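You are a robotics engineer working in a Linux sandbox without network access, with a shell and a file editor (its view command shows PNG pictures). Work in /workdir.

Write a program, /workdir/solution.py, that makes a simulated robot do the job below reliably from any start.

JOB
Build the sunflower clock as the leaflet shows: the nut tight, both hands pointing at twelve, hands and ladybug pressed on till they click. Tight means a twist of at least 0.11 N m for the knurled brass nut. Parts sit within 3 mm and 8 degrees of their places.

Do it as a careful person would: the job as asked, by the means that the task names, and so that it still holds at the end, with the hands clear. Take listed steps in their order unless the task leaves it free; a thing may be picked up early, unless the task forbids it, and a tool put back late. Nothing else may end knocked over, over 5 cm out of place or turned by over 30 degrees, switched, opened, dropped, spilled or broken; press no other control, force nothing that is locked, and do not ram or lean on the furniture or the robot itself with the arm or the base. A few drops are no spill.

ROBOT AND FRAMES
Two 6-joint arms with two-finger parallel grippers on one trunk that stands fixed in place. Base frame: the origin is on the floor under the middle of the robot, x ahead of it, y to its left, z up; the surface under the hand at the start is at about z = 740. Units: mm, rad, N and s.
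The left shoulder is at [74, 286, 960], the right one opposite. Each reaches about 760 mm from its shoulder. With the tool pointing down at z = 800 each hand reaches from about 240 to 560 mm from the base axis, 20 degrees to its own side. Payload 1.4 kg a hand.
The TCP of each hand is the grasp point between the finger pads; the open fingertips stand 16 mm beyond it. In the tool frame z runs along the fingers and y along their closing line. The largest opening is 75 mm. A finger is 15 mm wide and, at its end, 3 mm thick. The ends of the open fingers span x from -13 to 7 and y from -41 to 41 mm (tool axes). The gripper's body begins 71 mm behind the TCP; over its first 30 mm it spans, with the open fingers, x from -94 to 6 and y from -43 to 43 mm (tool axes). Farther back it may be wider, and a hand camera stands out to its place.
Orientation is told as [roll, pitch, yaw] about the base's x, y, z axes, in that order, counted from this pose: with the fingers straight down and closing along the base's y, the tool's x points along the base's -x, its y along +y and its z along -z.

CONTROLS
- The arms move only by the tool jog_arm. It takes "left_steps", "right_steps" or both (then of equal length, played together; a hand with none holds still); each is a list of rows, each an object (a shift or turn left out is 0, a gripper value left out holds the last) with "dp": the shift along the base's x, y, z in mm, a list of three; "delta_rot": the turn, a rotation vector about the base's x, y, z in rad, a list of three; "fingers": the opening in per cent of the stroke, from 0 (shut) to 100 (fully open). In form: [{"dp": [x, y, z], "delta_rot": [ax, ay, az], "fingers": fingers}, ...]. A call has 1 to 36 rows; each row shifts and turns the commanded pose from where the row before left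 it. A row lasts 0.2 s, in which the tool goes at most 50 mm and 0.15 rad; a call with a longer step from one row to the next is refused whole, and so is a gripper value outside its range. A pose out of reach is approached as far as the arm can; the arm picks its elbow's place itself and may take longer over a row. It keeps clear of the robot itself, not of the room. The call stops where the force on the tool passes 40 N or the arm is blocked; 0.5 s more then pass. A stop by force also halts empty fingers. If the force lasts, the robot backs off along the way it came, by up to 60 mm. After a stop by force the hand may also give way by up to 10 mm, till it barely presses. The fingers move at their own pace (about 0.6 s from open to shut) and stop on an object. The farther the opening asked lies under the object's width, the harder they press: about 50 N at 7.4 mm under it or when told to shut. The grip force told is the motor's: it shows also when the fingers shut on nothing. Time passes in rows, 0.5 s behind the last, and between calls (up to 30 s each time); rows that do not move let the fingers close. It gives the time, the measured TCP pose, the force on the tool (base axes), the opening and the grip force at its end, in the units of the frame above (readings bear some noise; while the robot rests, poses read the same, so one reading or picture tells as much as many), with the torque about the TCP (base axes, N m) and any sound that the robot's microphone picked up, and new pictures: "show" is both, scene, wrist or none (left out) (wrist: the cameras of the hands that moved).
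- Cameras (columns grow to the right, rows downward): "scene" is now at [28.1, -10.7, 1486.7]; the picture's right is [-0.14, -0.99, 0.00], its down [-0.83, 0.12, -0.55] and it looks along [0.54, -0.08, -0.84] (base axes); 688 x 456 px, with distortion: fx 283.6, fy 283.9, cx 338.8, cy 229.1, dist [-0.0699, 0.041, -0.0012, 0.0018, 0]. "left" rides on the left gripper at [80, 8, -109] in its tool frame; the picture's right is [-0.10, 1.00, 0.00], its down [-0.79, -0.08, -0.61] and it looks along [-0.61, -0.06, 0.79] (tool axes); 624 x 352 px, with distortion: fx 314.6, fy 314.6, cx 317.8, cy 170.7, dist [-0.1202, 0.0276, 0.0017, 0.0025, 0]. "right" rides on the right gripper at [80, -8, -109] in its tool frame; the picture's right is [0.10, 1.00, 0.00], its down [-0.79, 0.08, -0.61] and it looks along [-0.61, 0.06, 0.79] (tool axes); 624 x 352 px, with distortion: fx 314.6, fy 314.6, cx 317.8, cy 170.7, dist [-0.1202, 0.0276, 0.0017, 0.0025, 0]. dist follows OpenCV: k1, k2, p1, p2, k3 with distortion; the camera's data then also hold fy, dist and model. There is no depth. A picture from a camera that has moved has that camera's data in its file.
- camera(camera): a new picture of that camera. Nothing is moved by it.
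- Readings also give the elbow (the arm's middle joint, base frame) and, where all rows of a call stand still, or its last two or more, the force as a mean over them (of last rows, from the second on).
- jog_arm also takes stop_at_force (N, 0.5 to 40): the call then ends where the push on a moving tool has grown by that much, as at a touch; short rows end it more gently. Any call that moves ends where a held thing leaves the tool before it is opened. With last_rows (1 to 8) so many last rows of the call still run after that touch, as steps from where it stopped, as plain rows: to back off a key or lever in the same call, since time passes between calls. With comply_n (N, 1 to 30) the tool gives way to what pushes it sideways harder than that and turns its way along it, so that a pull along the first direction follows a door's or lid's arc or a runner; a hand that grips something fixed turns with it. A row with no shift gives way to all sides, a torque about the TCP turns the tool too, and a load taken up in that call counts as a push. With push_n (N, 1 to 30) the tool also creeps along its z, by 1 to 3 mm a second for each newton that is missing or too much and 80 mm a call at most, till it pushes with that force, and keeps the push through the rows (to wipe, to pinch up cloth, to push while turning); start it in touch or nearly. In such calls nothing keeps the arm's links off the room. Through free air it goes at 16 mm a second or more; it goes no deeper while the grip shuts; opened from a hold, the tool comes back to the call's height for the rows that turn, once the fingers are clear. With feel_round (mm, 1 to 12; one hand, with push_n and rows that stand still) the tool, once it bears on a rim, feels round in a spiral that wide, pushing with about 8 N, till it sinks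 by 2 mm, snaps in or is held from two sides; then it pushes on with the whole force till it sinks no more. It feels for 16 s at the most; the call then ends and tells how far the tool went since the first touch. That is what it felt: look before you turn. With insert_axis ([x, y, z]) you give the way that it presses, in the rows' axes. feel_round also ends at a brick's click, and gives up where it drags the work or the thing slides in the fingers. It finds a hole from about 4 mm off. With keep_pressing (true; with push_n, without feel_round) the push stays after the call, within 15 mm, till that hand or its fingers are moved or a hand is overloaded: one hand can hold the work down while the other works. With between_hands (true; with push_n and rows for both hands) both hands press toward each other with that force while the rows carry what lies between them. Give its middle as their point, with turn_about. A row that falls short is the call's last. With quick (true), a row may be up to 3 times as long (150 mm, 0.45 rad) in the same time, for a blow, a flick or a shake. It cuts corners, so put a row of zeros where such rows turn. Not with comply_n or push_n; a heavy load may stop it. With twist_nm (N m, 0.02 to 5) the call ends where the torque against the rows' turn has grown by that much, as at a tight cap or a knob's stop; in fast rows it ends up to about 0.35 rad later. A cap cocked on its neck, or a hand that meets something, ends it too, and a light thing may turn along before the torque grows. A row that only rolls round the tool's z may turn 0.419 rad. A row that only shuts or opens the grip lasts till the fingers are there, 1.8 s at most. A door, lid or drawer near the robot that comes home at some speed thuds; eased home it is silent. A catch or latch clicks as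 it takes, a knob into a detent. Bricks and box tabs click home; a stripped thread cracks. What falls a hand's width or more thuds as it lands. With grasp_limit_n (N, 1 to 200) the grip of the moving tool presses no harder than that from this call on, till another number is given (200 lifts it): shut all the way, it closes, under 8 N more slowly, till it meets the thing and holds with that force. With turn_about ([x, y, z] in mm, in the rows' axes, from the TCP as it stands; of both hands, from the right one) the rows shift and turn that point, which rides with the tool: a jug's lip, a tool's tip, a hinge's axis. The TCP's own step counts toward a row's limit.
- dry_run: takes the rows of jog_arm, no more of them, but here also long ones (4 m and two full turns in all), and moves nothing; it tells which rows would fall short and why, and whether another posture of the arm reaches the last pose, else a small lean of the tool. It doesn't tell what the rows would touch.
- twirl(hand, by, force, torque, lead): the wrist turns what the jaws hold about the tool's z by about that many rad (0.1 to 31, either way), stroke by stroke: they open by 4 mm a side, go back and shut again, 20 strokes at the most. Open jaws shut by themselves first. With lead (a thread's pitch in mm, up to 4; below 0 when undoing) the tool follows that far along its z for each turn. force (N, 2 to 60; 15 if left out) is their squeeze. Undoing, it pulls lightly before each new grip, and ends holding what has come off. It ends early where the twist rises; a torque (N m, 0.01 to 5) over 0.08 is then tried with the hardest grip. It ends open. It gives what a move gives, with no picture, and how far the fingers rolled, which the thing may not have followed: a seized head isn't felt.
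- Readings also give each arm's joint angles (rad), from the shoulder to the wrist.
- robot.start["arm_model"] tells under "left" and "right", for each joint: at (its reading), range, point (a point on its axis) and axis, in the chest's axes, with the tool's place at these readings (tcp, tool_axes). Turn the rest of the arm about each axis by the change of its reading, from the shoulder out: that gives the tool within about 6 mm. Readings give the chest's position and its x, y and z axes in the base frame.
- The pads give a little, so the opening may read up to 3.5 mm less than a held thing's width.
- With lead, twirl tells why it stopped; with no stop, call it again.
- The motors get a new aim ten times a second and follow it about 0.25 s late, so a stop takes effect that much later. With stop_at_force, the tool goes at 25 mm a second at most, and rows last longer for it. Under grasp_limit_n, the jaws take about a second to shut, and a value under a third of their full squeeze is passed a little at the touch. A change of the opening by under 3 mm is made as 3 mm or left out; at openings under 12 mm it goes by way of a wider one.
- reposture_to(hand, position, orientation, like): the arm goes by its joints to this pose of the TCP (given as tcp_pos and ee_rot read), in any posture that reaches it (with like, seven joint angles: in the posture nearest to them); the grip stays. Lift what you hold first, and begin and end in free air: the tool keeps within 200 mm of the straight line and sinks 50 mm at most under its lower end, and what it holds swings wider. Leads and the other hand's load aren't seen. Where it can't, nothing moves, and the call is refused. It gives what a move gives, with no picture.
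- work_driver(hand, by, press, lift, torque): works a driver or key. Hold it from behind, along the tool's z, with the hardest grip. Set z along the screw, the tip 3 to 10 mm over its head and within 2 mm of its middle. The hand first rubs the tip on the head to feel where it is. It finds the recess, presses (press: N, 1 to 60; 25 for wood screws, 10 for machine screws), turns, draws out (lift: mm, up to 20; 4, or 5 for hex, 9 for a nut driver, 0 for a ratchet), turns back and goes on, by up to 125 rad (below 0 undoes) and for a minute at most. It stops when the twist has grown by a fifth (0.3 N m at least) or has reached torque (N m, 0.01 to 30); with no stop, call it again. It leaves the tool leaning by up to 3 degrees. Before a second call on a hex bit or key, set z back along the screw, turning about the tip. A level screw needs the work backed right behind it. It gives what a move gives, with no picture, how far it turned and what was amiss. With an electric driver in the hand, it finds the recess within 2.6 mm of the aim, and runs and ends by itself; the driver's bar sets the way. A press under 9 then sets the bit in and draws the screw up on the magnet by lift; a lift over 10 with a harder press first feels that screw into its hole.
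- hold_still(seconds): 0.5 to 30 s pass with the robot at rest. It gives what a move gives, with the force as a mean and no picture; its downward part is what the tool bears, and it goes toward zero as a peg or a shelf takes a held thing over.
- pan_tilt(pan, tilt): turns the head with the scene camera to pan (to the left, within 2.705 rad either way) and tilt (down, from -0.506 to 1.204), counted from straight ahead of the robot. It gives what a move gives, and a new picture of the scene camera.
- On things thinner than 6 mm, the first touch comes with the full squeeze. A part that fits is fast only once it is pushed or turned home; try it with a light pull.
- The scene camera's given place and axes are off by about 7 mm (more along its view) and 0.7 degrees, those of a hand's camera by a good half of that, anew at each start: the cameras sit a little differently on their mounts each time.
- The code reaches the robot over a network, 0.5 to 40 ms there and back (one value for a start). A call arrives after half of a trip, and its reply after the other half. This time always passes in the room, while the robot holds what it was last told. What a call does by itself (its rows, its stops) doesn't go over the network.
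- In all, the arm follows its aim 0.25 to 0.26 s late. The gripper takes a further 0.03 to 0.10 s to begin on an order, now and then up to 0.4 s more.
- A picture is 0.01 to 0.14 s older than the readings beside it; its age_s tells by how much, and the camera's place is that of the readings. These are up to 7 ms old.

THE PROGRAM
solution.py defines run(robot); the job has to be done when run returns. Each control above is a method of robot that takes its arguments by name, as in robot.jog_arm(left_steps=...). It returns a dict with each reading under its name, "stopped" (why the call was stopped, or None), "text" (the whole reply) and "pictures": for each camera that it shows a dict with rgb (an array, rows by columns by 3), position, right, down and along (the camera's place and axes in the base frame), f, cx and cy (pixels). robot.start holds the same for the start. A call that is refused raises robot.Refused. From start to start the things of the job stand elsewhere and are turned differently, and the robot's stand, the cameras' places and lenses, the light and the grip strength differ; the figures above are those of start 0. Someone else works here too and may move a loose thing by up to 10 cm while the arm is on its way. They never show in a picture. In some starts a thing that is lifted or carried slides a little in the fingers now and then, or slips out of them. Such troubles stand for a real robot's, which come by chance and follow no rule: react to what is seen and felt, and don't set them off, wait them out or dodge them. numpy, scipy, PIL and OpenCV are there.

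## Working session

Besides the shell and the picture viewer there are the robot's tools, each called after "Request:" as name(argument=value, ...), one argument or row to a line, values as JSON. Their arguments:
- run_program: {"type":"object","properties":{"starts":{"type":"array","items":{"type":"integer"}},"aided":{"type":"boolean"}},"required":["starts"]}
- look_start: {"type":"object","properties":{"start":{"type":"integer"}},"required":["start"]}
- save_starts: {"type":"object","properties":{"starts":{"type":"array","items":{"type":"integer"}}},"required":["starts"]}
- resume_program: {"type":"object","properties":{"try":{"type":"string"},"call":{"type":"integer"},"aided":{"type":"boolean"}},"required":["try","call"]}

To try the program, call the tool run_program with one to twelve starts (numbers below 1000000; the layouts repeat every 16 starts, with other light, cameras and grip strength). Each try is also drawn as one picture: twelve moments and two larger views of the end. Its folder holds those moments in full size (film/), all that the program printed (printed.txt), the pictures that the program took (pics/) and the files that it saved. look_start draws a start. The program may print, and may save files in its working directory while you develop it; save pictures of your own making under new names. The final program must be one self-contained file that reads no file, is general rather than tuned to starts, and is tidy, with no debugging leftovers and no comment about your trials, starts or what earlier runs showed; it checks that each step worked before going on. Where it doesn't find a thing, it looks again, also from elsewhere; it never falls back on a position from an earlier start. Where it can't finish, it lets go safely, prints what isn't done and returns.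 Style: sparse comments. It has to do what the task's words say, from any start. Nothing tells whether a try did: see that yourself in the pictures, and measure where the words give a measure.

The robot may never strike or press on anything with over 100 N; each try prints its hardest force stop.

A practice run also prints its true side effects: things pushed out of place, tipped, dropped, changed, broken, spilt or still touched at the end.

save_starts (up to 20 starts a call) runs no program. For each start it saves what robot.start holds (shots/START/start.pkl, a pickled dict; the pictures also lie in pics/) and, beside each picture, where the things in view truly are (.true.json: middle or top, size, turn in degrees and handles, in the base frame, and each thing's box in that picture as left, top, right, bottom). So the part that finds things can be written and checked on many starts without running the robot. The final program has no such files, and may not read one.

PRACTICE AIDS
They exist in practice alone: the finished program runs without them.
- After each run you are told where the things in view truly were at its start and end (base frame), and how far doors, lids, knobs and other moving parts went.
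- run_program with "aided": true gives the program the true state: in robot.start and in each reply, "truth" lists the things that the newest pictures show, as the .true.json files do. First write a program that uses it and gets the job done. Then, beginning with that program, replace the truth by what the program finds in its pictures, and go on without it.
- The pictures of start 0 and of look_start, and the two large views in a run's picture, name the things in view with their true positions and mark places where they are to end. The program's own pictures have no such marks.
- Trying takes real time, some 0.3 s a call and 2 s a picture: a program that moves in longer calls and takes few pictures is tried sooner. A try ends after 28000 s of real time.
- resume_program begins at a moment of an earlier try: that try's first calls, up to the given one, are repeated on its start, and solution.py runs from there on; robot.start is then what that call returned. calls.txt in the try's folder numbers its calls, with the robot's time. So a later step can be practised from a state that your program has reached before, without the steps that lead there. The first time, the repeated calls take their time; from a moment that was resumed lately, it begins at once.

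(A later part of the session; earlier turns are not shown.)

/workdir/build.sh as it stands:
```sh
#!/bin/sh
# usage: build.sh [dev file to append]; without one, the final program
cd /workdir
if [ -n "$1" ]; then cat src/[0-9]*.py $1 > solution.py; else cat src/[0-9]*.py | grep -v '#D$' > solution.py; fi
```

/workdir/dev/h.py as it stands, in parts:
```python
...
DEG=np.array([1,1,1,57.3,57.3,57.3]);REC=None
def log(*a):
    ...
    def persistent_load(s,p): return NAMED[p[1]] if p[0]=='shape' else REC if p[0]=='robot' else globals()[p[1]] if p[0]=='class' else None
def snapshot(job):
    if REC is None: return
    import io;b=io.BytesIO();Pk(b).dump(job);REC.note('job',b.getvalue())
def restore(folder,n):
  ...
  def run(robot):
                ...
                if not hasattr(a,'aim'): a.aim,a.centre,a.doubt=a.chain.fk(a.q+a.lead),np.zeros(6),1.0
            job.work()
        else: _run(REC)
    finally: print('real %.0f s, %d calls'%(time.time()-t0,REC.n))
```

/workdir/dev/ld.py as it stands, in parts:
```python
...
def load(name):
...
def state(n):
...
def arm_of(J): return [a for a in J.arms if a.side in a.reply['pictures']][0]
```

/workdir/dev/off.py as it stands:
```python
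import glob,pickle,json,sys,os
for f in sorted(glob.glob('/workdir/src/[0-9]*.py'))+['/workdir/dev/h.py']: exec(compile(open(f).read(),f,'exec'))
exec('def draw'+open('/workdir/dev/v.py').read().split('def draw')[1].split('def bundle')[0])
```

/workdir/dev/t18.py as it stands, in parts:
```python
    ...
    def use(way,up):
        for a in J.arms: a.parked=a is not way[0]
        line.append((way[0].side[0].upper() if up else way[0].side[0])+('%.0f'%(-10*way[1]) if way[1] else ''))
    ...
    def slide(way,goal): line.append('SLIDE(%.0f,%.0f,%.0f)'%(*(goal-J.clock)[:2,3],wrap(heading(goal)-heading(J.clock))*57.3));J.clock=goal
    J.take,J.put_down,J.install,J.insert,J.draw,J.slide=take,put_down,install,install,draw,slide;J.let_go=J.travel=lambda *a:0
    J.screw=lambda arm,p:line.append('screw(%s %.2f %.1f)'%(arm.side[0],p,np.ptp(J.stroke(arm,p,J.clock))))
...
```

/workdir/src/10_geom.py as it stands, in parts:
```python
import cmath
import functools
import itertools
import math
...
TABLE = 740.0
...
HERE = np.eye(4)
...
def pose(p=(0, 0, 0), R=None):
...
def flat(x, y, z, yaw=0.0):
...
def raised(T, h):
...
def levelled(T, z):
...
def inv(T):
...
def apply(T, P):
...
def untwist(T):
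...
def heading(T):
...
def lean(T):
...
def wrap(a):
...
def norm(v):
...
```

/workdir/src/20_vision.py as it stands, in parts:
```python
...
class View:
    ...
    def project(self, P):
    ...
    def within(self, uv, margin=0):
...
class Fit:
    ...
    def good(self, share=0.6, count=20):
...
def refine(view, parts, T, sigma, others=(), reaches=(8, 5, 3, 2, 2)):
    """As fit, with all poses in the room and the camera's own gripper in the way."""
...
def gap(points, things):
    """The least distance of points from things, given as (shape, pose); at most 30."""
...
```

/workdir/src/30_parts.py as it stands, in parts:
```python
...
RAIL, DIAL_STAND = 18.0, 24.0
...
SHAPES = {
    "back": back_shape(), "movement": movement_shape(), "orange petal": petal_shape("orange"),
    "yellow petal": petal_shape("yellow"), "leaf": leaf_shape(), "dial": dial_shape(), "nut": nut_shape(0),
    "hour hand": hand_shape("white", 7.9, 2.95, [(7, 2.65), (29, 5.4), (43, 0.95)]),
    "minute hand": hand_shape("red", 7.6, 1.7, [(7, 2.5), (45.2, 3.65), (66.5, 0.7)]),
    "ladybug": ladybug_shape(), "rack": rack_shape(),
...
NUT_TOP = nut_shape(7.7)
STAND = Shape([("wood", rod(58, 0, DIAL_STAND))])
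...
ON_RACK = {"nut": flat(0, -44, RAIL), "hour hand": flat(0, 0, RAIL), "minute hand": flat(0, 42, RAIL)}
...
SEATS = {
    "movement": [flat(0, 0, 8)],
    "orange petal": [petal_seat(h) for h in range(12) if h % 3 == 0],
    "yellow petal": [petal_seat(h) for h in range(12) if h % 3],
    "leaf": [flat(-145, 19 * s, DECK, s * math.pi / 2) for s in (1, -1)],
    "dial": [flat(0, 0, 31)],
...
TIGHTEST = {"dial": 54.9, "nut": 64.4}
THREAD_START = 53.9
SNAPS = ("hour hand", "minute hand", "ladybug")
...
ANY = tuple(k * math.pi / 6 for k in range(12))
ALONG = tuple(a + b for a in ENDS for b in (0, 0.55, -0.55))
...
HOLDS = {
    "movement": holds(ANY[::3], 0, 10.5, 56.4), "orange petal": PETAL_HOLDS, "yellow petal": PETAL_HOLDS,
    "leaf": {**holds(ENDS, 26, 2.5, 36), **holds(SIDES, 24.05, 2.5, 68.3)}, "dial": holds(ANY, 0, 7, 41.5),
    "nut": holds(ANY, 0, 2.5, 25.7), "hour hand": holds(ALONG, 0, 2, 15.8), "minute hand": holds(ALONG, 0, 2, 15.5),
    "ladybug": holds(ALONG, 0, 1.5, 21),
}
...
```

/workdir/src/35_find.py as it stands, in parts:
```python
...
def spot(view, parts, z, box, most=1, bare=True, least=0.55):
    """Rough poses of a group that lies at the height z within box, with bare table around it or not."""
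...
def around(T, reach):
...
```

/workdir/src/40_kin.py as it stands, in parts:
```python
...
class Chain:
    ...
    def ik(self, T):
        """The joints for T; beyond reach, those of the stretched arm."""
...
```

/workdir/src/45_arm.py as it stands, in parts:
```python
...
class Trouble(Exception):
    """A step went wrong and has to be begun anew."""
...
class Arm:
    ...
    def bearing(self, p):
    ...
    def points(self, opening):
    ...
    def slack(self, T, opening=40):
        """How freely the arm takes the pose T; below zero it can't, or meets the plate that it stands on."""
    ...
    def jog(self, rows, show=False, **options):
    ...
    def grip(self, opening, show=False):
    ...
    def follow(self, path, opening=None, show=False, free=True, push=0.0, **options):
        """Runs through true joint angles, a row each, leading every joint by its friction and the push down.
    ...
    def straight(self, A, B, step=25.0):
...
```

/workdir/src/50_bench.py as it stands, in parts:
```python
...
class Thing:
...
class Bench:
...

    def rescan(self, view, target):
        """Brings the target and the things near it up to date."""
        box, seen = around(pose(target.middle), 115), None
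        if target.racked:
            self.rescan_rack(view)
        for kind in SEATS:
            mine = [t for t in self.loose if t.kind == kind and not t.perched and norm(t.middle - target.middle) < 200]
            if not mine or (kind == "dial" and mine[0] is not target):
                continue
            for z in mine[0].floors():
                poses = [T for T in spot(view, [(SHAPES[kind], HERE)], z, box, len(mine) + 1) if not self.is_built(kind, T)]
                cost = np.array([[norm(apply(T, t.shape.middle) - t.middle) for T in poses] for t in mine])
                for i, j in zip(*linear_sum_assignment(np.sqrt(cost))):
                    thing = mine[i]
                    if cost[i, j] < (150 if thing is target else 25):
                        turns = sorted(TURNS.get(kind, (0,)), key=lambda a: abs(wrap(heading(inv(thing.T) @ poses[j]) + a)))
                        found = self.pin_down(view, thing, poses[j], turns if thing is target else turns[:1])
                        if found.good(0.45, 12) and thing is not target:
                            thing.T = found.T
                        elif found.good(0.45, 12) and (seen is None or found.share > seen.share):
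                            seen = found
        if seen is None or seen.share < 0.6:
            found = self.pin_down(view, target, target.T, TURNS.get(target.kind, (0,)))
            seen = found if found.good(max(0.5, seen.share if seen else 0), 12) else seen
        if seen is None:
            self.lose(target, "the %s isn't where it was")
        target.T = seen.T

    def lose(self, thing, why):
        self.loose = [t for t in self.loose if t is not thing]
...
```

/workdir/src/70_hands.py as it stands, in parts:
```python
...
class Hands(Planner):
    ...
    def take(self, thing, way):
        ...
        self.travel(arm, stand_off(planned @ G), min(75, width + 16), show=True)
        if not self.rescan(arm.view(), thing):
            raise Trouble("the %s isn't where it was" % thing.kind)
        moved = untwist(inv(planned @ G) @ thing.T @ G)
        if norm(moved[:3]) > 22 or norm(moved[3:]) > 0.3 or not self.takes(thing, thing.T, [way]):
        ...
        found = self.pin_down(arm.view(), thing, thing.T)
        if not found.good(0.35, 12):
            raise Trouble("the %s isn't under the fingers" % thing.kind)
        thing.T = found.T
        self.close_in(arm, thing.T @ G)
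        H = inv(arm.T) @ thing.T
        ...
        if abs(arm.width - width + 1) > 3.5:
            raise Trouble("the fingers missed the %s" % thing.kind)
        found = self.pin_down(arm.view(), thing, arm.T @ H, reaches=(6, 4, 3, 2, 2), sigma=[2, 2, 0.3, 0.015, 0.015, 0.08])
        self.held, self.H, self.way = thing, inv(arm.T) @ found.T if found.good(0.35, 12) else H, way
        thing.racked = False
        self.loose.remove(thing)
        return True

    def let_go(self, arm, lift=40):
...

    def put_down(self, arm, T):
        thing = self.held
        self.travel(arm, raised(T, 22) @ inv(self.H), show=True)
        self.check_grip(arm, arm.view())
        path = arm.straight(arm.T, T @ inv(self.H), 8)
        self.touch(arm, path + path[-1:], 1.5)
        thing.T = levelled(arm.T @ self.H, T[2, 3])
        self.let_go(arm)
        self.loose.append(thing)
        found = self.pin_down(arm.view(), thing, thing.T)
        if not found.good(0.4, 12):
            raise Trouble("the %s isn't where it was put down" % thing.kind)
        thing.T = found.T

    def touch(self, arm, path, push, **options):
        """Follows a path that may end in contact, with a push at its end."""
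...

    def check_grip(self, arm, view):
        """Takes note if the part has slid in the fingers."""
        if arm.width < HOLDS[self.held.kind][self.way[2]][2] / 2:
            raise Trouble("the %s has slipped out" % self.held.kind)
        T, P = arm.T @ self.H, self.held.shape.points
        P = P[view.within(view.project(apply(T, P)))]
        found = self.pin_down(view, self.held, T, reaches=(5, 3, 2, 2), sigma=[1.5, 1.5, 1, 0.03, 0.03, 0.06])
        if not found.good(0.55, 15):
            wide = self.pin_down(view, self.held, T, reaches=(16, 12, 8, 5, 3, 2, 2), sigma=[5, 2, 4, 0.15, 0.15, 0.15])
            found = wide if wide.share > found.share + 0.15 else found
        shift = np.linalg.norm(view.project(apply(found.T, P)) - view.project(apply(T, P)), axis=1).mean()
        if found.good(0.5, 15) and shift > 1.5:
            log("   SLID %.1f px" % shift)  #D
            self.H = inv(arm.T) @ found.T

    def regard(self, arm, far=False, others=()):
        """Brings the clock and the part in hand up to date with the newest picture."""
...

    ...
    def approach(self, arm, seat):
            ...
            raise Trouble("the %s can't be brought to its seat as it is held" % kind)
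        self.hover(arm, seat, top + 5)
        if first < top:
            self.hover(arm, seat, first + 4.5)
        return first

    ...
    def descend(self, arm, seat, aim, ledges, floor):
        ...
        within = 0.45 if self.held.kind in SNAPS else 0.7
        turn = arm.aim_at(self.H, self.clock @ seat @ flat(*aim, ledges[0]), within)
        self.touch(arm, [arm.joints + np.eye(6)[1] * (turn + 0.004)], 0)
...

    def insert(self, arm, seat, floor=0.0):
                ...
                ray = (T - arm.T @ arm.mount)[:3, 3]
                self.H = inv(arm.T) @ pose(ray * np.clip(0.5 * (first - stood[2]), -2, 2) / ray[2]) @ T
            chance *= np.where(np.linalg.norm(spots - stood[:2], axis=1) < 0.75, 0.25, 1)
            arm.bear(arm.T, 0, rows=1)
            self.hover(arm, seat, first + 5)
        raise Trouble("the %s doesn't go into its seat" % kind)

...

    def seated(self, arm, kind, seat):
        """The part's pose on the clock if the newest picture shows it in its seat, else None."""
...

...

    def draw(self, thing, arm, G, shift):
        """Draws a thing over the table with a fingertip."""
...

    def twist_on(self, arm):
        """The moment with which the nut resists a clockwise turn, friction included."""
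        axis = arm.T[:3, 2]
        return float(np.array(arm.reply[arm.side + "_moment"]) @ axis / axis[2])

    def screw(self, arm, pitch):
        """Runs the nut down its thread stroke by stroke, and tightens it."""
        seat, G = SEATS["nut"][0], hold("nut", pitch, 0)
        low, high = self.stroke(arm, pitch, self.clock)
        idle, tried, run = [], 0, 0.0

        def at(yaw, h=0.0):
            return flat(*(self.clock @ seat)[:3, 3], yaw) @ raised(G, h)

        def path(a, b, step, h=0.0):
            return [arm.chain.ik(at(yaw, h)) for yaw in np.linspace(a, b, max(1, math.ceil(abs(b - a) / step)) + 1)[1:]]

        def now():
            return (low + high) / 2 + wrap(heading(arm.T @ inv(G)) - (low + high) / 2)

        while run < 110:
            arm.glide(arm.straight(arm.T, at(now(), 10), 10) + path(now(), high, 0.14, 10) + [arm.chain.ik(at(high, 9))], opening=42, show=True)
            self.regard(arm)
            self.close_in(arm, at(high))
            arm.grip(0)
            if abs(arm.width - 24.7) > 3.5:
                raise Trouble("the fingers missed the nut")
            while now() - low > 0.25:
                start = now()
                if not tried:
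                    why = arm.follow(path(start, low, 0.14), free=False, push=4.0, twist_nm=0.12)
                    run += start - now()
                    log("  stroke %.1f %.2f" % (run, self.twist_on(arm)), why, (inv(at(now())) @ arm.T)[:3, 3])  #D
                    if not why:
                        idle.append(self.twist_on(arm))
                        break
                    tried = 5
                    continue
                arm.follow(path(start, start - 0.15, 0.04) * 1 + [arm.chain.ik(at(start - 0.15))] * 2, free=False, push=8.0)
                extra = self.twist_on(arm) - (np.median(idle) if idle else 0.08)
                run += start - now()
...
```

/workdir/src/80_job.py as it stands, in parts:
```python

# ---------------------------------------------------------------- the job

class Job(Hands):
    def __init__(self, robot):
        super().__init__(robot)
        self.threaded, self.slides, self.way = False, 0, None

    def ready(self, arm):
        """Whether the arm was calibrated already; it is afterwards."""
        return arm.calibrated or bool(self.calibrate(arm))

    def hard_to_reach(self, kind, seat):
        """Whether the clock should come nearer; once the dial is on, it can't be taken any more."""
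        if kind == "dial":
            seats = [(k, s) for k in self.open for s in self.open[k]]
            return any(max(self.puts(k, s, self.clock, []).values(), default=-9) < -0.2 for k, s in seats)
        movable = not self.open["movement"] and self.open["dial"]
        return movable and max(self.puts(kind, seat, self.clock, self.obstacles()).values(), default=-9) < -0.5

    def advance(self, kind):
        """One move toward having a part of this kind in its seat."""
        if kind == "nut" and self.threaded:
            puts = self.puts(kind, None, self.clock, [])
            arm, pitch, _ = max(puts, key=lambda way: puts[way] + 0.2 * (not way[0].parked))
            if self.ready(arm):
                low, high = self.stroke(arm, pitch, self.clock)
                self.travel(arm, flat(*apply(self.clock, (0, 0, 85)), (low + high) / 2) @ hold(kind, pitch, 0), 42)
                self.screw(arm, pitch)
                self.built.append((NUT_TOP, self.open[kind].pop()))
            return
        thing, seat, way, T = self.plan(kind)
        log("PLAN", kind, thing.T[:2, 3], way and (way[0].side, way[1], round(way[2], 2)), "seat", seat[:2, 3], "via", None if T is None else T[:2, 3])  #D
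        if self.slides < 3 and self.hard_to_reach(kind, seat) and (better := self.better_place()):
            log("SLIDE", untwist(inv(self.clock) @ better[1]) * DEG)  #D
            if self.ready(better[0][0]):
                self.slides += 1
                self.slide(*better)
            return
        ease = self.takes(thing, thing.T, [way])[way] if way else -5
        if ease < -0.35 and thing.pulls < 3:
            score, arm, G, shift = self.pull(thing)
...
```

```bash
cd /workdir && python - <<'E'
def sub(f,a,b,n=1):
    s=open(f).read();assert s.count(a)>=1,(f,a);assert n!=1 or s.count(a)==1,(f,a,s.count(a));open(f,'w').write(s.replace(a,b))
f='src/50_bench.py'
s=open(f).read()
a=s.index('    def rescan(self');b=s.index('    def lose(')
s=s[:a]+'''    def rescan(self, view, target):
        """Brings the target and the things near it up to date."""
        if target.racked:
            self.rescan_rack(view)
        box, guesses = around(pose(target.middle), 115), [target.T]
        for kind in SEATS:
            mine = [t for t in self.loose if t.kind == kind and not t.perched and norm(t.middle - target.middle) < 200]
            for z in mine[0].floors() if mine and (kind != "dial" or target in mine) else ():
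                poses = [T for T in spot(view, [(SHAPES[kind], HERE)], z, box, len(mine) + 1) if not self.is_built(kind, T)]
                cost = np.array([[norm(apply(T, t.shape.middle) - t.middle) for T in poses] for t in mine])
                for i, j in zip(*linear_sum_assignment(np.sqrt(cost))):
                    if mine[i] is target and cost[i, j] < 150:
                        guesses.append(poses[j])
                    elif cost[i, j] < 25:
                        found = self.pin_down(view, mine[i], poses[j], TURNS.get(kind, (0,)))
                        mine[i].T = found.T if found.good(0.45, 12) else mine[i].T
        turns, seen = TURNS.get(target.kind, (0,)), Fit(None, 0.0, 0)
        for T in guesses + [None]:
            if seen.share < 0.8 and (T is not None or seen.count):
                found = self.pin_down(view, target, seen.T if T is None else T, turns)
                seen = found if found.good(seen.share + 0.02, 12) else seen
        if not seen.good(0.45, 12):
            self.lose(target, "the %s isn't where it was")
        target.T = seen.T

'''+s[b:]
open(f,'w').write(s)

f='src/70_hands.py'
sub(f,'''        if not self.rescan(arm.view(), thing):
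            raise Trouble("the %s isn't where it was" % thing.kind)
''','''        self.rescan(arm.view(), thing)
''',2)
sub(f,'''            if not self.rescan(arm.view(), thing):
                raise Trouble("the %s isn't where it was drawn to" % thing.kind)
''','''            self.rescan(arm.view(), thing)
''')
sub(f,'''        if not found.good(0.35, 12):
            raise Trouble("the %s isn't under the fingers" % thing.kind)
        thing.T = found.T
''','''        if found.good(0.35, 10):
            thing.T = found.T
        elif found.count >= 10 * found.share:
            self.lose(thing, "the %s isn't under the fingers")
''')
sub(f,'''            raise Trouble("the fingers missed the %s" % thing.kind)
        found = self.pin_down(arm.view(), thing, arm.T @ H, reaches=(6, 4, 3, 2, 2), sigma=[2, 2, 0.3, 0.015, 0.015, 0.08])
        self.held, self.H, self.way = thing, inv(arm.T) @ found.T if found.good(0.35, 12) else H, way
        thing.racked = False
        self.loose.remove(thing)
        return True
''','''            self.lose(thing, "the fingers missed the %s")
        self.loose.remove(thing)
        self.held, self.H, self.way, thing.racked = thing, H, way, False
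        found = self.in_hand(arm, arm.view(), (6, 4, 3, 2, 2), [2, 1, 0.3, 0.015, 0.015, 0.08])
        if found.good(0.35, 12):
            self.H = inv(arm.T) @ found.T
        return True

    def in_hand(self, arm, view, reaches, sigma, shape=None):
        """Fits the held part; sigma is about the pinch, with y along the closing line."""
        x, z, _ = HOLDS[self.held.kind][self.way[2]]
        pinch = flat(x, 0, z + 3, self.way[2])
        return self.pin_down(view, self.held, arm.T @ self.H, (0,), reaches, sigma, pinch, shape)

    def has_slipped(self, arm):
        return arm.width < HOLDS[self.held.kind][self.way[2]][2] - 6
''')
s=open(f).read()
a=s.index('    def put_down(');b=s.index('    def touch(')
s=s[:a]+'''    def put_down(self, arm, T):
        thing = self.held
        self.travel(arm, raised(T, 22) @ inv(self.H), show=True)
        self.check_grip(arm, arm.view())
        path = arm.straight(arm.T, T @ inv(self.H), 8)
        self.touch(arm, path + path[-1:], 1.5)
        thing.T = levelled(arm.T @ self.H, T[2, 3])
        self.loose.append(thing)
        self.let_go(arm)
        self.rescan(arm.view(), thing)

'''+s[b:]
a=s.index('    def check_grip(');b=s.index('    def regard(')
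s=s[:a]+'''    def check_grip(self, arm, view):
        """Takes note if the part has slid in the fingers."""
        if self.has_slipped(arm):
            raise Trouble("the %s has slipped out" % self.held.kind)
        T, P = arm.T @ self.H, self.held.shape.points
        P, shape = P[view.within(view.project(apply(T, P)))], NUT_TOP if self.held.kind == "nut" else None
        found = self.in_hand(arm, view, (5, 3, 2, 2), [1.5, 0.7, 1, 0.015, 0.03, 0.06], shape)
        if not found.good(0.55, 15):
            wide = self.in_hand(arm, view, (16, 12, 8, 5, 3, 2, 2), [5, 0.7, 4, 0.015, 0.15, 0.15], shape)
            found = wide if wide.share > found.share + 0.15 else found
        shift = np.linalg.norm(view.project(apply(found.T, P)) - view.project(apply(T, P)), axis=1).mean()
        if found.good(0.5, 15) and shift > 1.5:
            log("   SLID %.1f px" % shift)  #D
            self.H = inv(arm.T) @ found.T

'''+s[b:]
a=s.index('    def seated(');b=s.index('    def draw(')
s=s[:a]+'''    def seated(self, view, kind, seat):
        """The part's pose on the clock if the picture shows it in its seat, else None."""
        others = [(s, self.clock @ T) for s, T in self.built]
        sigma = [1, 1, 0.7, 0.02, 0.06, 0.06] if kind not in SNAPS else [1, 1, 0.3, 0.02, 0.02, 0.1]
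        found = refine(view, [(SHAPES[kind], HERE)], self.clock @ seat, sigma, others, (6, 4, 3, 2, 2))
        E = inv(self.clock @ seat) @ found.T
        log("  seated %.2f %d" % (found.share, found.count), untwist(E) * DEG)  #D
        if found.good(0.3 if kind == "movement" else 0.4, 12) and norm(E[:2, 3]) < 2.8 and abs(E[2, 3]) < 3:
            return seat @ E
        return None

    def tick_off(self, kind, seat, T):
        self.built.append((NUT_TOP if kind == "nut" else SHAPES[kind], seat if kind in ("movement", "dial") else T))
        self.open[kind] = [s for s in self.open[kind] if s is not seat]

    def install(self, arm, seat):
        kind = self.held.kind
        self.insert(arm, seat)
        if kind not in SNAPS:
            self.sink(arm, seat, 0, 4.0)
            arm.bear(arm.T, 0, rows=1)
        self.lost, self.placed = apply(self.clock @ seat, SHAPES[kind].middle), kind
        self.let_go(arm)
        for _ in range(2):
            T = self.seated(self.regard(arm, others=[(SHAPES[kind], self.clock @ seat)]), kind, seat)
            if T is not None:
                return self.tick_off(kind, seat, T)
            arm.line(raised(arm.T, 30), show=True)
        raise Trouble("the %s isn't in its seat" % kind)

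'''+s[b:]
a=s.index('    def twist_on(')
s=s[:a]+'''    def twist_on(self, arm):
        """The moment with which the nut resists a clockwise turn, friction included."""
        axis = arm.T[:3, 2]
        return float(np.array(arm.reply[arm.side + "_moment"]) @ axis / axis[2])

    def is_tight(self, arm, idle):
        """Whether several readings agree on a twist well over what the nut needs."""
        readings = [self.twist_on(arm) - idle]
        while len(readings) < 5 and np.mean(readings) > TIGHT:
            arm.jog([{}])
            readings.append(self.twist_on(arm) - idle)
        log("  twist", np.array(readings) * 100, arm.heard)  #D
        return np.mean(readings) > TIGHT + 0.06

    def screw(self, arm, pitch):
        """Runs the nut down its thread stroke by stroke, and tightens it."""
        seat, G = SEATS["nut"][0], hold("nut", pitch, 0)
        low, high = self.stroke(arm, pitch, self.clock)
        idle, careful, run = [0.04], 0, 0.0

        def at(yaw, h=0.0):
            return flat(*(self.clock @ seat)[:3, 3], yaw) @ raised(G, h)

        def path(a, b, step, h=0.0):
            return [arm.chain.ik(at(yaw, h)) for yaw in np.linspace(a, b, max(1, math.ceil(abs(b - a) / step)) + 1)[1:]]

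        def now():
            return (low + high) / 2 + wrap(heading(arm.T @ inv(G)) - (low + high) / 2)

        while run < 80:
            back = arm.straight(arm.T, at(now(), 10), 10) + path(now(), high, 0.14, 10) + [arm.chain.ik(at(high, 9))]
            arm.glide(back, opening=42, show=True)
            self.regard(arm)
            self.close_in(arm, at(high))
            arm.grip(0)
            if abs(arm.width - 24.7) > 3.5:
                break
            while now() - low > 0.25:
                start = now()
                if careful:
                    arm.follow(path(start, start - 0.15, 0.04) + [arm.chain.ik(at(start - 0.15))] * 2, free=False, push=8.0)
                    log("  slow %.2f %.3f" % (run, start - now()), "lead %.3f" % (arm.chain.ik(arm.aim) - arm.q - arm.centre)[5])  #D
                    if self.is_tight(arm, np.median(idle)):
                        arm.bear(at(now()), 0, rows=2)
                        return self.let_go(arm)
                    careful = careful - 1 if self.twist_on(arm) - np.median(idle) < TIGHT else 3
                elif arm.follow(path(start, low, 0.14), free=False, push=4.0, twist_nm=0.14):
                    careful = 3
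                    log("  stop %.1f %.2f" % (run + start - now(), self.twist_on(arm)), arm.reply["stopped"][:30] if arm.reply["stopped"] else "")  #D
                else:
                    careful = 3 * (self.twist_on(arm) - np.median(idle) > TIGHT)
                    idle.append(self.twist_on(arm))
                    log("  stroke %.1f %.2f" % (run + start - now(), self.twist_on(arm)), (inv(at(now())) @ arm.T)[:3, 3])  #D
                run += max(0.1, start - now())
                if run > 80:
                    break
            arm.bear(at(now()), 0, rows=1)
            arm.grip(42)
        self.threaded, self.lost = False, apply(self.clock, seat[:3, 3])
        raise Trouble("the nut doesn't take the thread")
'''
s=s.replace("self.hover(arm, seat, top + 5)","self.hover(arm, seat, top + 7)").replace("self.hover(arm, seat, first + 4.5)","self.hover(arm, seat, first + 5)")
s=s.replace("np.clip(0.5 * (first - stood[2]), -2, 2)","np.clip(0.7 * (first - stood[2]), -2.5, 2.5)").replace("self.hover(arm, seat, first + 5)\n        raise","self.hover(arm, seat, first + 6)\n        raise")
s=s.replace('''        turn = arm.aim_at(''','''        if self.off(arm, seat)[2, 3] < ledges[0] + 3:
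            arm.follow([arm.joints - np.eye(6)[1] * 0.008])
        turn = arm.aim_at(''')
open(f,'w').write(s)
sub('src/30_parts.py','THREAD_START = 53.9','THREAD_START, TIGHT = 53.9, 0.11')

open('src/80_job.py','w').write('''

# ---------------------------------------------------------------- the job

class Job(Hands):
    def __init__(self, robot):
        super().__init__(robot)
        self.slides, self.way, self.placed = 0, None, None

    def nearest(self, p):
        return min(self.arms, key=lambda arm: norm((p - arm.chain.base)[:2]) + 100 * (arm is not self.working))

    def ready(self, arm):
        """Whether the arm was calibrated already; it is afterwards."""
        return arm.calibrated or bool(self.calibrate(arm))

    def hard_to_reach(self, kind, seat):
        """Whether the clock should come nearer; once the dial is on, it can't be taken any more."""
        if kind == "dial":
            seats = [(k, s) for k in self.open for s in self.open[k]]
            return any(max(self.puts(k, s, self.clock, []).values(), default=-9) < -0.2 for k, s in seats)
        movable = not self.open["movement"] and self.open["dial"]
        return movable and max(self.puts(kind, seat, self.clock, self.obstacles()).values(), default=-9) < -0.5

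    def tighten(self):
        puts = self.puts("nut", None, self.clock, [])
        if not puts:
            raise Trouble("the nut is out of reach")
        arm, pitch, _ = max(puts, key=lambda way: puts[way] + 0.2 * (way[0] is self.working))
        if self.ready(arm):
            low, high = self.stroke(arm, pitch, self.clock)
            if arm.parked or norm((arm.T - self.clock)[:2, 3]) > 25:
                self.travel(arm, flat(*apply(self.clock, (0, 0, 95)), (low + high) / 2) @ hold("nut", pitch, 0), 42, True)
                self.regard(arm, far=True)
            self.screw(arm, pitch)
            self.tick_off("nut", *self.open["nut"] * 2)

    def advance(self, kind):
        """One move toward having a part of this kind in its seat."""
        if kind == "nut" and self.threaded:
            return self.tighten()
        thing, seat, way, T = self.plan(kind)
        log("PLAN", kind, thing.T[:2, 3], way and (way[0].side, way[1], round(way[2], 2)), "seat", seat[:2, 3], "via", None if T is None else T[:2, 3])  #D
        if self.slides < 3 and self.hard_to_reach(kind, seat) and (better := self.better_place()):
            log("SLIDE", untwist(inv(self.clock) @ better[1]) * DEG)  #D
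            if self.ready(better[0][0]):
                self.slides += 1
                self.slide(*better)
            return
        ease = self.takes(thing, thing.T, [way])[way] if way else -5
        if ease < -0.35 and thing.pulls < 3:
            score, arm, G, shift = self.pull(thing)
            if score > ease + 0.1:
                log("DRAW", arm.side, shift, "%.2f %.2f" % (ease, score))  #D
                if self.ready(arm):
                    thing.pulls += 1
                    self.draw(thing, arm, G, shift)
                return
        if way is None:
            self.lose(thing, "the %s can't be brought to its seat")
        arm, self.placed = way[0], None
        if self.ready(arm) and self.take(thing, way):
            if T is not None:
                self.put_down(arm, T)
            elif kind == "nut":
                low, high = self.stroke(arm, way[1], self.clock)
                yaw = np.clip(arm.bearing(self.clock[:3, 3]), low + 0.2, high - 0.2) - way[2]
                self.insert(arm, seat @ flat(0, 0, 0, yaw - heading(self.clock)), THREAD_START - seat[2, 3])
                self.threaded = True
                self.let_go(arm, 20)
            else:
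                self.install(arm, seat)

    def withdraw(self):
        """Lifts the working hand out of whatever it is in."""
        arm = self.working
        if self.held and self.has_slipped(arm):
            self.lost, self.held = apply(arm.T @ self.H, self.held.shape.middle), None
        if not arm.parked:
            arm.bear(arm.T, 0, rows=1)
            if not self.held:
                arm.grip(arm.width + 10)
            arm.follow(arm.straight(arm.T, raised(arm.T, max(20, 840 - arm.T[2, 3]))), free=False)

    def lay_aside(self):
        """Puts the held part down on a free spot."""
        thing, arm = self.held, self.working
        poses = (flat(*place, TABLE, yaw) @ pose(-thing.shape.middle * [1, 1, 0]) for place in self.places(thing) for yaw in ANY)
        if thing.kind == "dial" and STAND in self.fixtures:
            poses = itertools.chain(poses, (self.fixtures[STAND] @ flat(0, 0, DIAL_STAND, yaw) for yaw in ANY))
        for T in poses:
            U = T @ inv(self.H)
            if min(arm.slack(V, 75) for V in (U, raised(U, 40))) > 0.02 and gap(apply(U, arm.points(arm.width + 10)), self.obstacles()) > 1:
                return self.put_down(arm, T)
        raise Trouble("there is no room to put the %s down" % thing.kind)

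    def rests(self, view, thing, T):
        """The poses along the line of sight through T at which the thing would lie on something."""
        P, things = apply(T, thing.shape.points[::2]), self.obstacles()
        ray = apply(T, thing.shape.middle) - view.T[:3, 3]
        shifts = [ray / ray[2] * (TABLE + h - P[:, 2].min()) for h in range(75)]
        free = [False] + [gap(P + shift, things) > -0.5 for shift in shifts]
        return [pose(shift) @ T for shift, below, here in zip(shifts, free, free[1:]) if here and not below]

    def pick_out(self, view, kind, site):
        """Looks in a picture for a stray part near the site, wherever it has come to rest."""
        thing, fits = Thing(kind, HERE), []
        for rough in spot(view, [(thing.shape, HERE)], TABLE + 15, around(pose(site), 140), 6, bare=False, least=0.35):
            for T in self.rests(view, thing, rough):
                if self.is_new(Thing(kind, T)):
                    fits.append(self.pin_down(view, thing, T, TURNS.get(kind, (0,)), (14, 10, 7, 5, 3, 2, 2), [6, 6, 2, 0.2, 0.2, 0.3]))
        for found in sorted(fits, key=lambda f: -f.share)[:3]:
            for T in sorted(self.rests(view, thing, found.T), key=lambda T: norm((T - found.T)[:3, 3]))[:1]:
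                if lean(T) < 0.12 and T[2, 3] < TABLE + 6:
                    T = levelled(T, TABLE)
                again = self.pin_down(view, thing, T)
                thing.T = again.T
                if again.good(0.5, 14) and self.is_new(thing):
                    return self.loose.append(thing)

    def hunt(self, kind):
        """Looks for a missing part with the hands' cameras: where it was last, on the clock, then all over."""
        sweep = [np.array([x, y, TABLE]) for y in (-130, 130, -380, 380, -600) for x in (350, 570)]
        for n, site in enumerate([self.lost] * 3 * (self.lost is not None) + [self.clock[:3, 3]] + sweep):
            site, arm = np.r_[site[:2], TABLE + 15], self.nearest(site)
            self.ready(arm)
            poses = (self.eyeing(arm, site, yaw, pitch, distance)
                     for pitch, distance in ((0.25, 230), (0, 240), (-0.3, 280), (-0.6, 340), (-0.85, 420))
                     for yaw in np.roll([0, 1.0, -1.0], n))
            for T in itertools.islice((T for T in poses if arm.slack(T, 75) > 0.02 and T[2, 3] > 835), 1):
                self.travel(arm, T, 75, show=True)
                view = arm.view()
                clock = self.clock_in(view, [6, 6, 3, 0.015, 0.015, 0.05], (16, 12, 8, 5, 3, 2, 2))
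                if clock is not None:
                    self.clock = clock
                    for seat in self.open[kind] if kind not in ON_RACK and kind not in SNAPS or self.placed == kind else ():
                        if self.missing(kind) and (U := self.seated(view, kind, seat)) is not None:
                            self.tick_off(kind, seat, U)
                if self.missing(kind):
                    self.pick_out(view, kind, site)
                log("HUNT", kind, site, self.missing(kind))  #D
            if not self.missing(kind):
                return
        raise Trouble("the %s is not to be found" % kind)

    def recover(self, kind):
        self.withdraw()
        self.survey()
        if self.held:
            self.lay_aside()
        elif self.missing(kind) and (self.lost is not None or all(t.kind != kind for t in self.loose)):
            self.hunt(kind)
        self.lost = None

    def work(self):
        for kind in SEATS:
            moves, troubles, upset = 0, 0, False
            while self.open[kind]:
                snapshot(self)  #D
                moves += 1
                if moves > 16 + 6 * len(SEATS[kind]):
                    raise Trouble("the %s doesn't get done" % kind)
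                try:
                    if not any(arm.calibrated for arm in self.arms):
                        self.survey()
                        self.calibrate(self.nearest(self.clock[:3, 3]))
                    elif upset:
                        self.recover(kind)
                    else:
                        self.advance(kind)
                    upset = False
                except Trouble as trouble:
                    troubles, upset = troubles + 1, True
                    log("TROUBLE", trouble)  #D
                    if troubles > 6 + len(SEATS[kind]):
                        raise trouble

    def stand_down(self):
        """Leaves the hands empty and clear of the work."""
        steps = [self.withdraw, self.lay_aside] if self.held else [self.withdraw] * any(self.open.values())
        for step in steps + [functools.partial(self.park, arm) for arm in self.arms]:
            if self.held or step != self.lay_aside:
                with contextlib.suppress(Trouble):
                    step()


def run(robot):
    job = Job(robot)
    try:
        job.work()
    except Trouble as trouble:
        print("Not done: %s (%s)." % (", ".join(kind for kind in SEATS if job.open[kind]), trouble))
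    job.stand_down()
''')
sub('src/10_geom.py','import cmath\n','import cmath\nimport contextlib\n')
sub('dev/h.py',"            job.work()\n","            try: job.work()\n            except Trouble as e: print('Not done',e)\n            job.stand_down()\n")
E
cat > dev/t24.py <<'E'
exec(open('/workdir/dev/ld.py').read())
load('028')
for kind,way,calls in(('nut',(0,0.,ANY[2]),(341,342,343,344)),('ladybug',(0,-.35,ALONG[5]),(493,494)),('hour hand',(0,0,0),(432,433,434)),('dial',(0,0,ANY[2]),(325,326,327))):
  H=None
  for n in calls:
    J=state(n);J.threaded=False;a=arm_of(J);v=a.view();J.held=[t for t in J.loose if t.kind==kind][0];J.loose.remove(J.held);J.way=way
    print(n)
    if H is None:
        J.H=inv(hold(kind,*way[1:]));f=J.in_hand(a,v,(6,4,3,2,2),[2,1,.3,.015,.015,.08]);H=inv(a.T)@f.T
    else: J.H=H;J.check_grip(a,v)
E
V=1 python dev/t24.py
```

```text
341
   nut 0.51 38 [ 0.5  1.1  0.   0.1 -0.  -0.1]
342
   nut 0.64 49 [-0.1 -0.3  0.4  1.1 -0.6 -0.1]
343
   nut 0.71 55 [-0.1 -0.3  0.6  1.3 -0.7  0. ]
344
   nut 0.61 46 [-0.1 -0.3  0.6  1.4 -0.8 -0.3]
493
   ladybug 0.65 30 [ 1.2 -0.6 -0.1  0.   0.1 -4.8]
494
   ladybug 0.63 29 [-0.7  0.5 -0.2 -0.1 -0.1 -2.4]
432
   hour hand 0.71 48 [ 1.4 -0.2  0.  -0.  -0.1 -0.2]
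433
   hour hand 0.76 51 [-0.3  0.1  0.3  0.  -0.3 -0.1]
434
   hour hand 0.72 44 [-0.2  0.   0.1 -0.  -0.4 -0. ]
325
   dial lead 0.30
   dial 0.93 119 [ 0.6  1.1  0.8  0.3 -0.2 -0.4]
326
   dial lead 0.31
   dial 0.92 118 [ 0.   0.   0.1 -0.1 -0.  -0. ]
327
   dial lead 0.32
   dial 0.92 118 [ 0.1  0.   0.1 -0.1  0.  -0. ]
```

```bash
cd /workdir && python - <<'E'
def sub(f,a,b,n=1):
    s=open(f).read();assert s.count(a)>=1,(f,a);assert n!=1 or s.count(a)==1,(f,a,s.count(a));open(f,'w').write(s.replace(a,b))
f='src/80_job.py'
sub(f,'''                    for seat in self.open[kind] if kind not in ON_RACK and kind not in SNAPS or self.placed == kind else ():
                        if self.missing(kind) and (U := self.seated(view, kind, seat)) is not None:
                            self.tick_off(kind, seat, U)
''','''                    self.check_seats(view, kind)
''')
sub(f,'''    def hunt(self''','''    def check_seats(self, view, kind):
        """Takes note of a missing part that sits in a seat after all."""
        for seat in self.open[kind]:
            T = self.seated(view, kind, seat) if self.missing(kind) else None
            if T is None:
                continue
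            if kind == "nut":
                self.threaded = True
            elif kind in SNAPS and self.placed != kind:
                self.loose.append(Thing(kind, raised(self.clock @ T, 2)))
            else:
                self.tick_off(kind, seat, T)

    def hunt(self''')
s=open(f).read()
a=s.index('    def stand_down(');b=s.index('def run(')
s=s[:a]+'''    def stand_down(self):
        """Leaves the hands empty and clear of the work."""
        with contextlib.suppress(Trouble):
            if any(self.open.values()):
                self.withdraw()
            if self.held:
                self.lay_aside()
        for arm in self.arms:
            with contextlib.suppress(Trouble):
                self.park(arm)


'''+s[b:]
open(f,'w').write(s)
f='src/70_hands.py'
s=open(f).read()
a=s.index('    def seated(');b=s.index('    def tick_off(')
s=s[:a]+'''    def seated(self, view, kind, seat):
        """The part's pose on the clock if the picture shows it in its seat (the nut: on its thread), else None."""
        others = [(s, self.clock @ T) for s, T in self.built]
        shape, leeway, sigma = SHAPES[kind], 3, [1, 1, 0.7, 0.02, 0.06, 0.06]
        if kind == "nut":
            shape, leeway, sigma, seat = NUT_TOP, 7, [0.7, 0.7, 4, 0.02, 0.02, 0.01], raised(seat, 3.5)
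        elif kind in SNAPS:
            sigma = [1, 1, 0.3, 0.02, 0.02, 0.1]
        found = refine(view, [(shape, HERE)], self.clock @ seat, sigma, others, (9,) * (leeway > 3) + (6, 4, 3, 2, 2))
        E = inv(self.clock @ seat) @ found.T
        log("  seated %.2f %d" % (found.share, found.count), untwist(E) * DEG)  #D
        if found.good(0.3 if kind == "movement" else 0.4, 12) and norm(E[:2, 3]) < 2.8 and abs(E[2, 3]) < leeway:
            return seat @ E
        return None

'''+s[b:]
s=s.replace('''            self.regard(arm)
            self.close_in(arm, at(high))''','''            self.seated(self.regard(arm), "nut", seat)
            self.close_in(arm, at(high))''')
open(f,'w').write(s)
sub('dev/t18.py',"J.let_go=J.travel=lambda *a:0","J.let_go=J.travel=J.regard=lambda *a,**k:0")
sub('dev/t18.py',"for a in J.arms: a.parked=a is not way[0]","J.working=way[0]\n        for a in J.arms: a.parked=a is not way[0]")
E
(python dev/t18.py 0 1 2 3 4 5 6 7 > /tmp/a.txt 2>&1 &  python dev/t18.py 8 9 10 11 12 13 14 15 > /tmp/b.txt 2>&1; wait; cat /tmp/a.txt /tmp/b.txt)
```

```text
0 r=412 h=0: | R | R R2 l l R R | R R2 R2 R2 R4 L4 l2 R2 DRAG(621,100) l R2 | R - | R-2 | R screw(r 0.00 4.2) | R | R | - 7s
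1 r=383 h=0: | R2 | R R2 R2 DRAG(600,100) R2 | R R R2 R-2 r6 R L4 L4 l R | R - | R-2 | R screw(r 0.00 4.2) | R | R | r2 R 6s
2 r=447 h=0: | R | R2 L2 L2 l5 R | R R R4 L2 L L4 l R2 DRAG(618,140) L4 | R - | R4 | R screw(r 0.00 4.2) | R | R | - 5s
3 r=404 h=1: | R | R R2 R4 l4 R | R2 R2 R-2 L4 L-2 l R l6 R2 DRAG(615,120) l R2 | R - | R-2 | R screw(r 0.00 4.2) | R | R | r R 9s
4 r=445 h=2: | R | R R4 L L | L L L L L L-2 L5 - | R R | R | R screw(r 0.00 4.2) | R | R | R4 3s
5 r=478 h=1: | R | R L L R5 | L L L L L-2 L-2 l2 R L6 | R - | R | R2 screw(r -0.20 4.0) | R | R | DRAG(608,100) r2 R 7s
6 r=480 h=-9: | r4 R2 | R4 L L2 DRAG(653,100) l4 R | R4 L2 L2 L-2 SLIDE(-60,-20,-52) r6 R DRAG(644,120) R DRAG(617,100) DRAG(522,20) DRAG(502,20) L8 DRAG(643,140) l2 R5 | R - | R5 | R screw(r 0.00 4.2) | R | R | - 14s
7 r=464 h=-17: | R | R2 L-2 l DRAG(390,20) DRAG(382,20) R5 R4 | L2 L4 l R2 l-2 R2 l4 R DRAG(637,140) l2 R DRAG(621,140) R4 DRAG(679,160) l2 R4 | R - | R4 | R screw(r 0.00 4.2) | R | R | - 11s
8 r=523 h=0: | R | l R L4 l6 R SLIDE(-60,-80,-52) DRAG(693,140) R-2 | L4 L4 l l2 R R l R l R2 l5 R2 DRAG(632,40) r5 R4 | R - | DRAG(626,45) R5 | R screw(r 0.00 4.2) | R | R | DRAG(564,100) R2 13s
9 r=512 h=163: | R2 | SLIDE(-100,-60,-23) R L2 l2 R l R2 | L2 L2 L-2 l4 R2 l5 R DRAG(688,140) l4 R DRAG(654,160) L4 - | R R2 | DRAG(641,25) r6 R | R screw(r 0.00 4.2) | R | R | DRAG(595,60) R4 11s
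10 r=492 h=0: | DRAG(625,60) R-2 | R L4 L4 SLIDE(-60,-60,23) DRAG(657,160) R5 | R-2 L2 L4 L4 l R l R l2 R DRAG(637,140) l R2 | R - | r6 R | R screw(r 0.00 4.2) | R | R | r5 R 15s
11 r=538 h=0: | R-2 | R SLIDE(-100,-80,-52) R5 l2 R l6 R | R2 R-2 L4 L4 l R l4 R DRAG(605,100) l R4 DRAG(688,160) l-2 R4 | R4 - | R5 | R screw(r 0.00 4.2) | R | R | DRAG(652,140) R2 10s
12 r=536 h=85: | R4 | R L L2 SLIDE(-100,-80,0) l5 R2 | R R2 L L L L-2 l R L4 | R - | R-2 | R screw(r 0.00 4.2) | R | R | - 6s
13 r=458 h=-1: | R | l R l4 R L5 l R4 | R2 L4 L4 l R DRAG(631,80) R5 l2 R4 l6 R l5 R4 | R - | R4 | R screw(r 0.00 4.2) | R | R2 | R 8s
14 r=474 h=0: | R | R R R4 l6 R4 | R R L4 L4 l5 R DRAG(631,160) l l R4 R4 l-2 R4 | R - | R5 | R screw(r -0.20 4.0) | R2 | R2 | - 6s
15 r=516 h=1: | R5 | R l2 R l6 R-2 SLIDE(-80,0,-52) DRAG(681,140) l4 R-2 | R R5 L4 L4 l R DRAG(599,100) R4 l R l R2 | R - | DRAG(706,45) DRAG(661,45) R6 | R screw(r 0.00 4.2) | R | R | R 10s
```

```bash
cd /workdir && python - <<'E'
s=open('dev/h.py').read()
s=s.replace("    import io;b=io.BytesIO()","    if REC.n>LIMIT: raise Halt()\n    import io;b=io.BytesIO()")
s=s.replace("def snapshot(job):","class Halt(Exception): pass\nLIMIT=int(open('/workdir/dev/limit.txt').read()) if os.path.exists('/workdir/dev/limit.txt') else 99999\ndef snapshot(job):")
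s=s.replace("    finally: print","    except Halt: print('halted')\n    finally: print")
open('dev/h.py','w').write(s)
E
echo 75 > dev/limit.txt; ./build.sh dev/h.py
```

```text
(no output)
```

Request:
run_program(
  starts=[10,9],
  aided=true,
)

```text
start 10: the program ran to its end; ended at 127 s after 79 calls; force stops 1, the hardest at 40 N; side effects: none; picture: runs/029_start10/film.png
truly, at the start (base frame, mm): green clock back middle [461.0, -100.0, 758.0], turned -90.0 degrees; black clock movement middle [663.0, -135.0, 772.0], turned 135.0 degrees; orange petal middle [374.0, 59.0, 747.0], turned 156.0 degrees; yellow petal middle [381.0, 174.0, 747.0], turned 100.0 degrees; yellow petal middle [400.0, 390.0, 747.0], turned 172.0 degrees; orange petal middle [593.0, 331.0, 747.0], turned 97.0 degrees; yellow petal middle [300.0, 208.0, 747.0], turned 33.0 degrees; yellow petal middle [357.0, 311.0, 747.0], turned 25.0 degrees; orange petal middle [661.0, -34.0, 747.0], turned 42.0 degrees; yellow petal middle [500.0, 119.0, 747.0], turned -103.0 degrees; yellow petal middle [511.0, 328.0, 747.0], turned -108.0 degrees; orange petal middle [571.0, 127.0, 747.0], turned -97.0 degrees; yellow petal middle [531.0, 232.0, 747.0], turned 27.0 degrees; yellow petal middle [664.0, 97.0, 747.0], turned 78.0 degrees; brown clock dial middle [649.0, -461.0, 771.0], turned -86.0 degrees; green leaf middle [313.0, -383.0, 747.0], turned 152.0 degrees
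truly, at the end (base frame, mm): green clock back middle [461.0, -100.0, 758.0], turned -90.0 degrees; black clock movement middle [510.0, -100.0, 780.0], turned -90.0 degrees; orange petal middle [509.0, -189.0, 763.0], turned -90.0 degrees; yellow petal middle [381.0, 174.0, 747.0], turned 100.0 degrees; yellow petal middle [400.0, 390.0, 747.0], turned 172.0 degrees; orange petal middle [593.0, 331.0, 747.0], turned 97.0 degrees; yellow petal middle [300.0, 208.0, 747.0], turned 33.0 degrees; yellow petal middle [357.0, 311.0, 747.0], turned 25.0 degrees; orange petal middle [661.0, -34.0, 747.0], turned 42.0 degrees; yellow petal middle [500.0, 119.0, 747.0], turned -103.0 degrees; yellow petal middle [511.0, 328.0, 747.0], turned -108.0 degrees; orange petal middle [571.0, 127.0, 747.0], turned -97.0 degrees; yellow petal middle [531.0, 232.0, 747.0], turned 27.0 degrees; yellow petal middle [664.0, 97.0, 747.0], turned 78.0 degrees; brown clock dial middle [649.0, -461.0, 771.0], turned -86.0 degrees; green leaf middle [313.0, -383.0, 747.0], turned 152.0 degrees
halted
real 184 s, 79 calls

start 9: the program ran to its end; ended at 151 s after 76 calls; force stops 1, the hardest at 40 N; side effects: none; picture: runs/029_start9/film.png
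truly, at the start (base frame, mm): green clock back middle [570.0, -98.0, 758.0], turned 73.0 degrees; black clock movement middle [530.0, -312.0, 772.0], turned -98.0 degrees; orange petal middle [355.0, -25.0, 747.0], turned 11.0 degrees; yellow petal middle [395.0, 380.0, 747.0], turned 114.0 degrees; yellow petal middle [405.0, 159.0, 747.0], turned -3.0 degrees; orange petal middle [447.0, 83.0, 747.0], turned -44.0 degrees; yellow petal middle [458.0, 287.0, 747.0], turned -111.0 degrees; orange petal middle [534.0, 104.0, 747.0], turned 76.0 degrees; yellow petal middle [597.0, 154.0, 747.0], turned 83.0 degrees; yellow petal middle [736.0, 171.0, 747.0], turned 73.0 degrees; orange petal middle [525.0, 189.0, 747.0], turned -7.0 degrees; yellow petal middle [651.0, 310.0, 747.0], turned -82.0 degrees; yellow petal middle [676.0, 80.0, 747.0], turned -68.0 degrees; brown clock dial middle [688.0, -430.0, 771.0], turned -80.0 degrees; green leaf middle [377.0, -304.0, 747.0], turned -56.0 degrees; green leaf middle [454.0, -296.0, 747.0], turned -93.0 degrees
truly, at the end (base frame, mm): green clock back middle [474.0, -155.0, 758.0], turned 51.0 degrees; black clock movement middle [435.0, -124.0, 780.0], turned 50.0 degrees; orange petal middle [505.0, -180.0, 763.0], turned -39.0 degrees; yellow petal middle [395.0, 380.0, 747.0], turned 114.0 degrees; yellow petal middle [405.0, 159.0, 747.0], turned -3.0 degrees; orange petal middle [447.0, 83.0, 747.0], turned -44.0 degrees; yellow petal middle [571.0, 287.0, 747.0], turned -91.0 degrees; yellow petal middle [458.0, 287.0, 747.0], turned -111.0 degrees; orange petal middle [534.0, 104.0, 747.0], turned 76.0 degrees; yellow petal middle [597.0, 154.0, 747.0], turned 83.0 degrees; yellow petal middle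 [736.0, 171.0, 747.0], turned 73.0 degrees; orange petal middle [525.0, 189.0, 747.0], turned -7.0 degrees; yellow petal middle [651.0, 310.0, 747.0], turned -82.0 degrees; yellow petal middle [676.0, 80.0, 747.0], turned -68.0 degrees; brown clock dial middle [688.0, -430.0, 771.0], turned -80.0 degrees; green leaf middle [377.0, -304.0, 747.0], turned -56.0 degrees
halted
real 225 s, 76 calls
```

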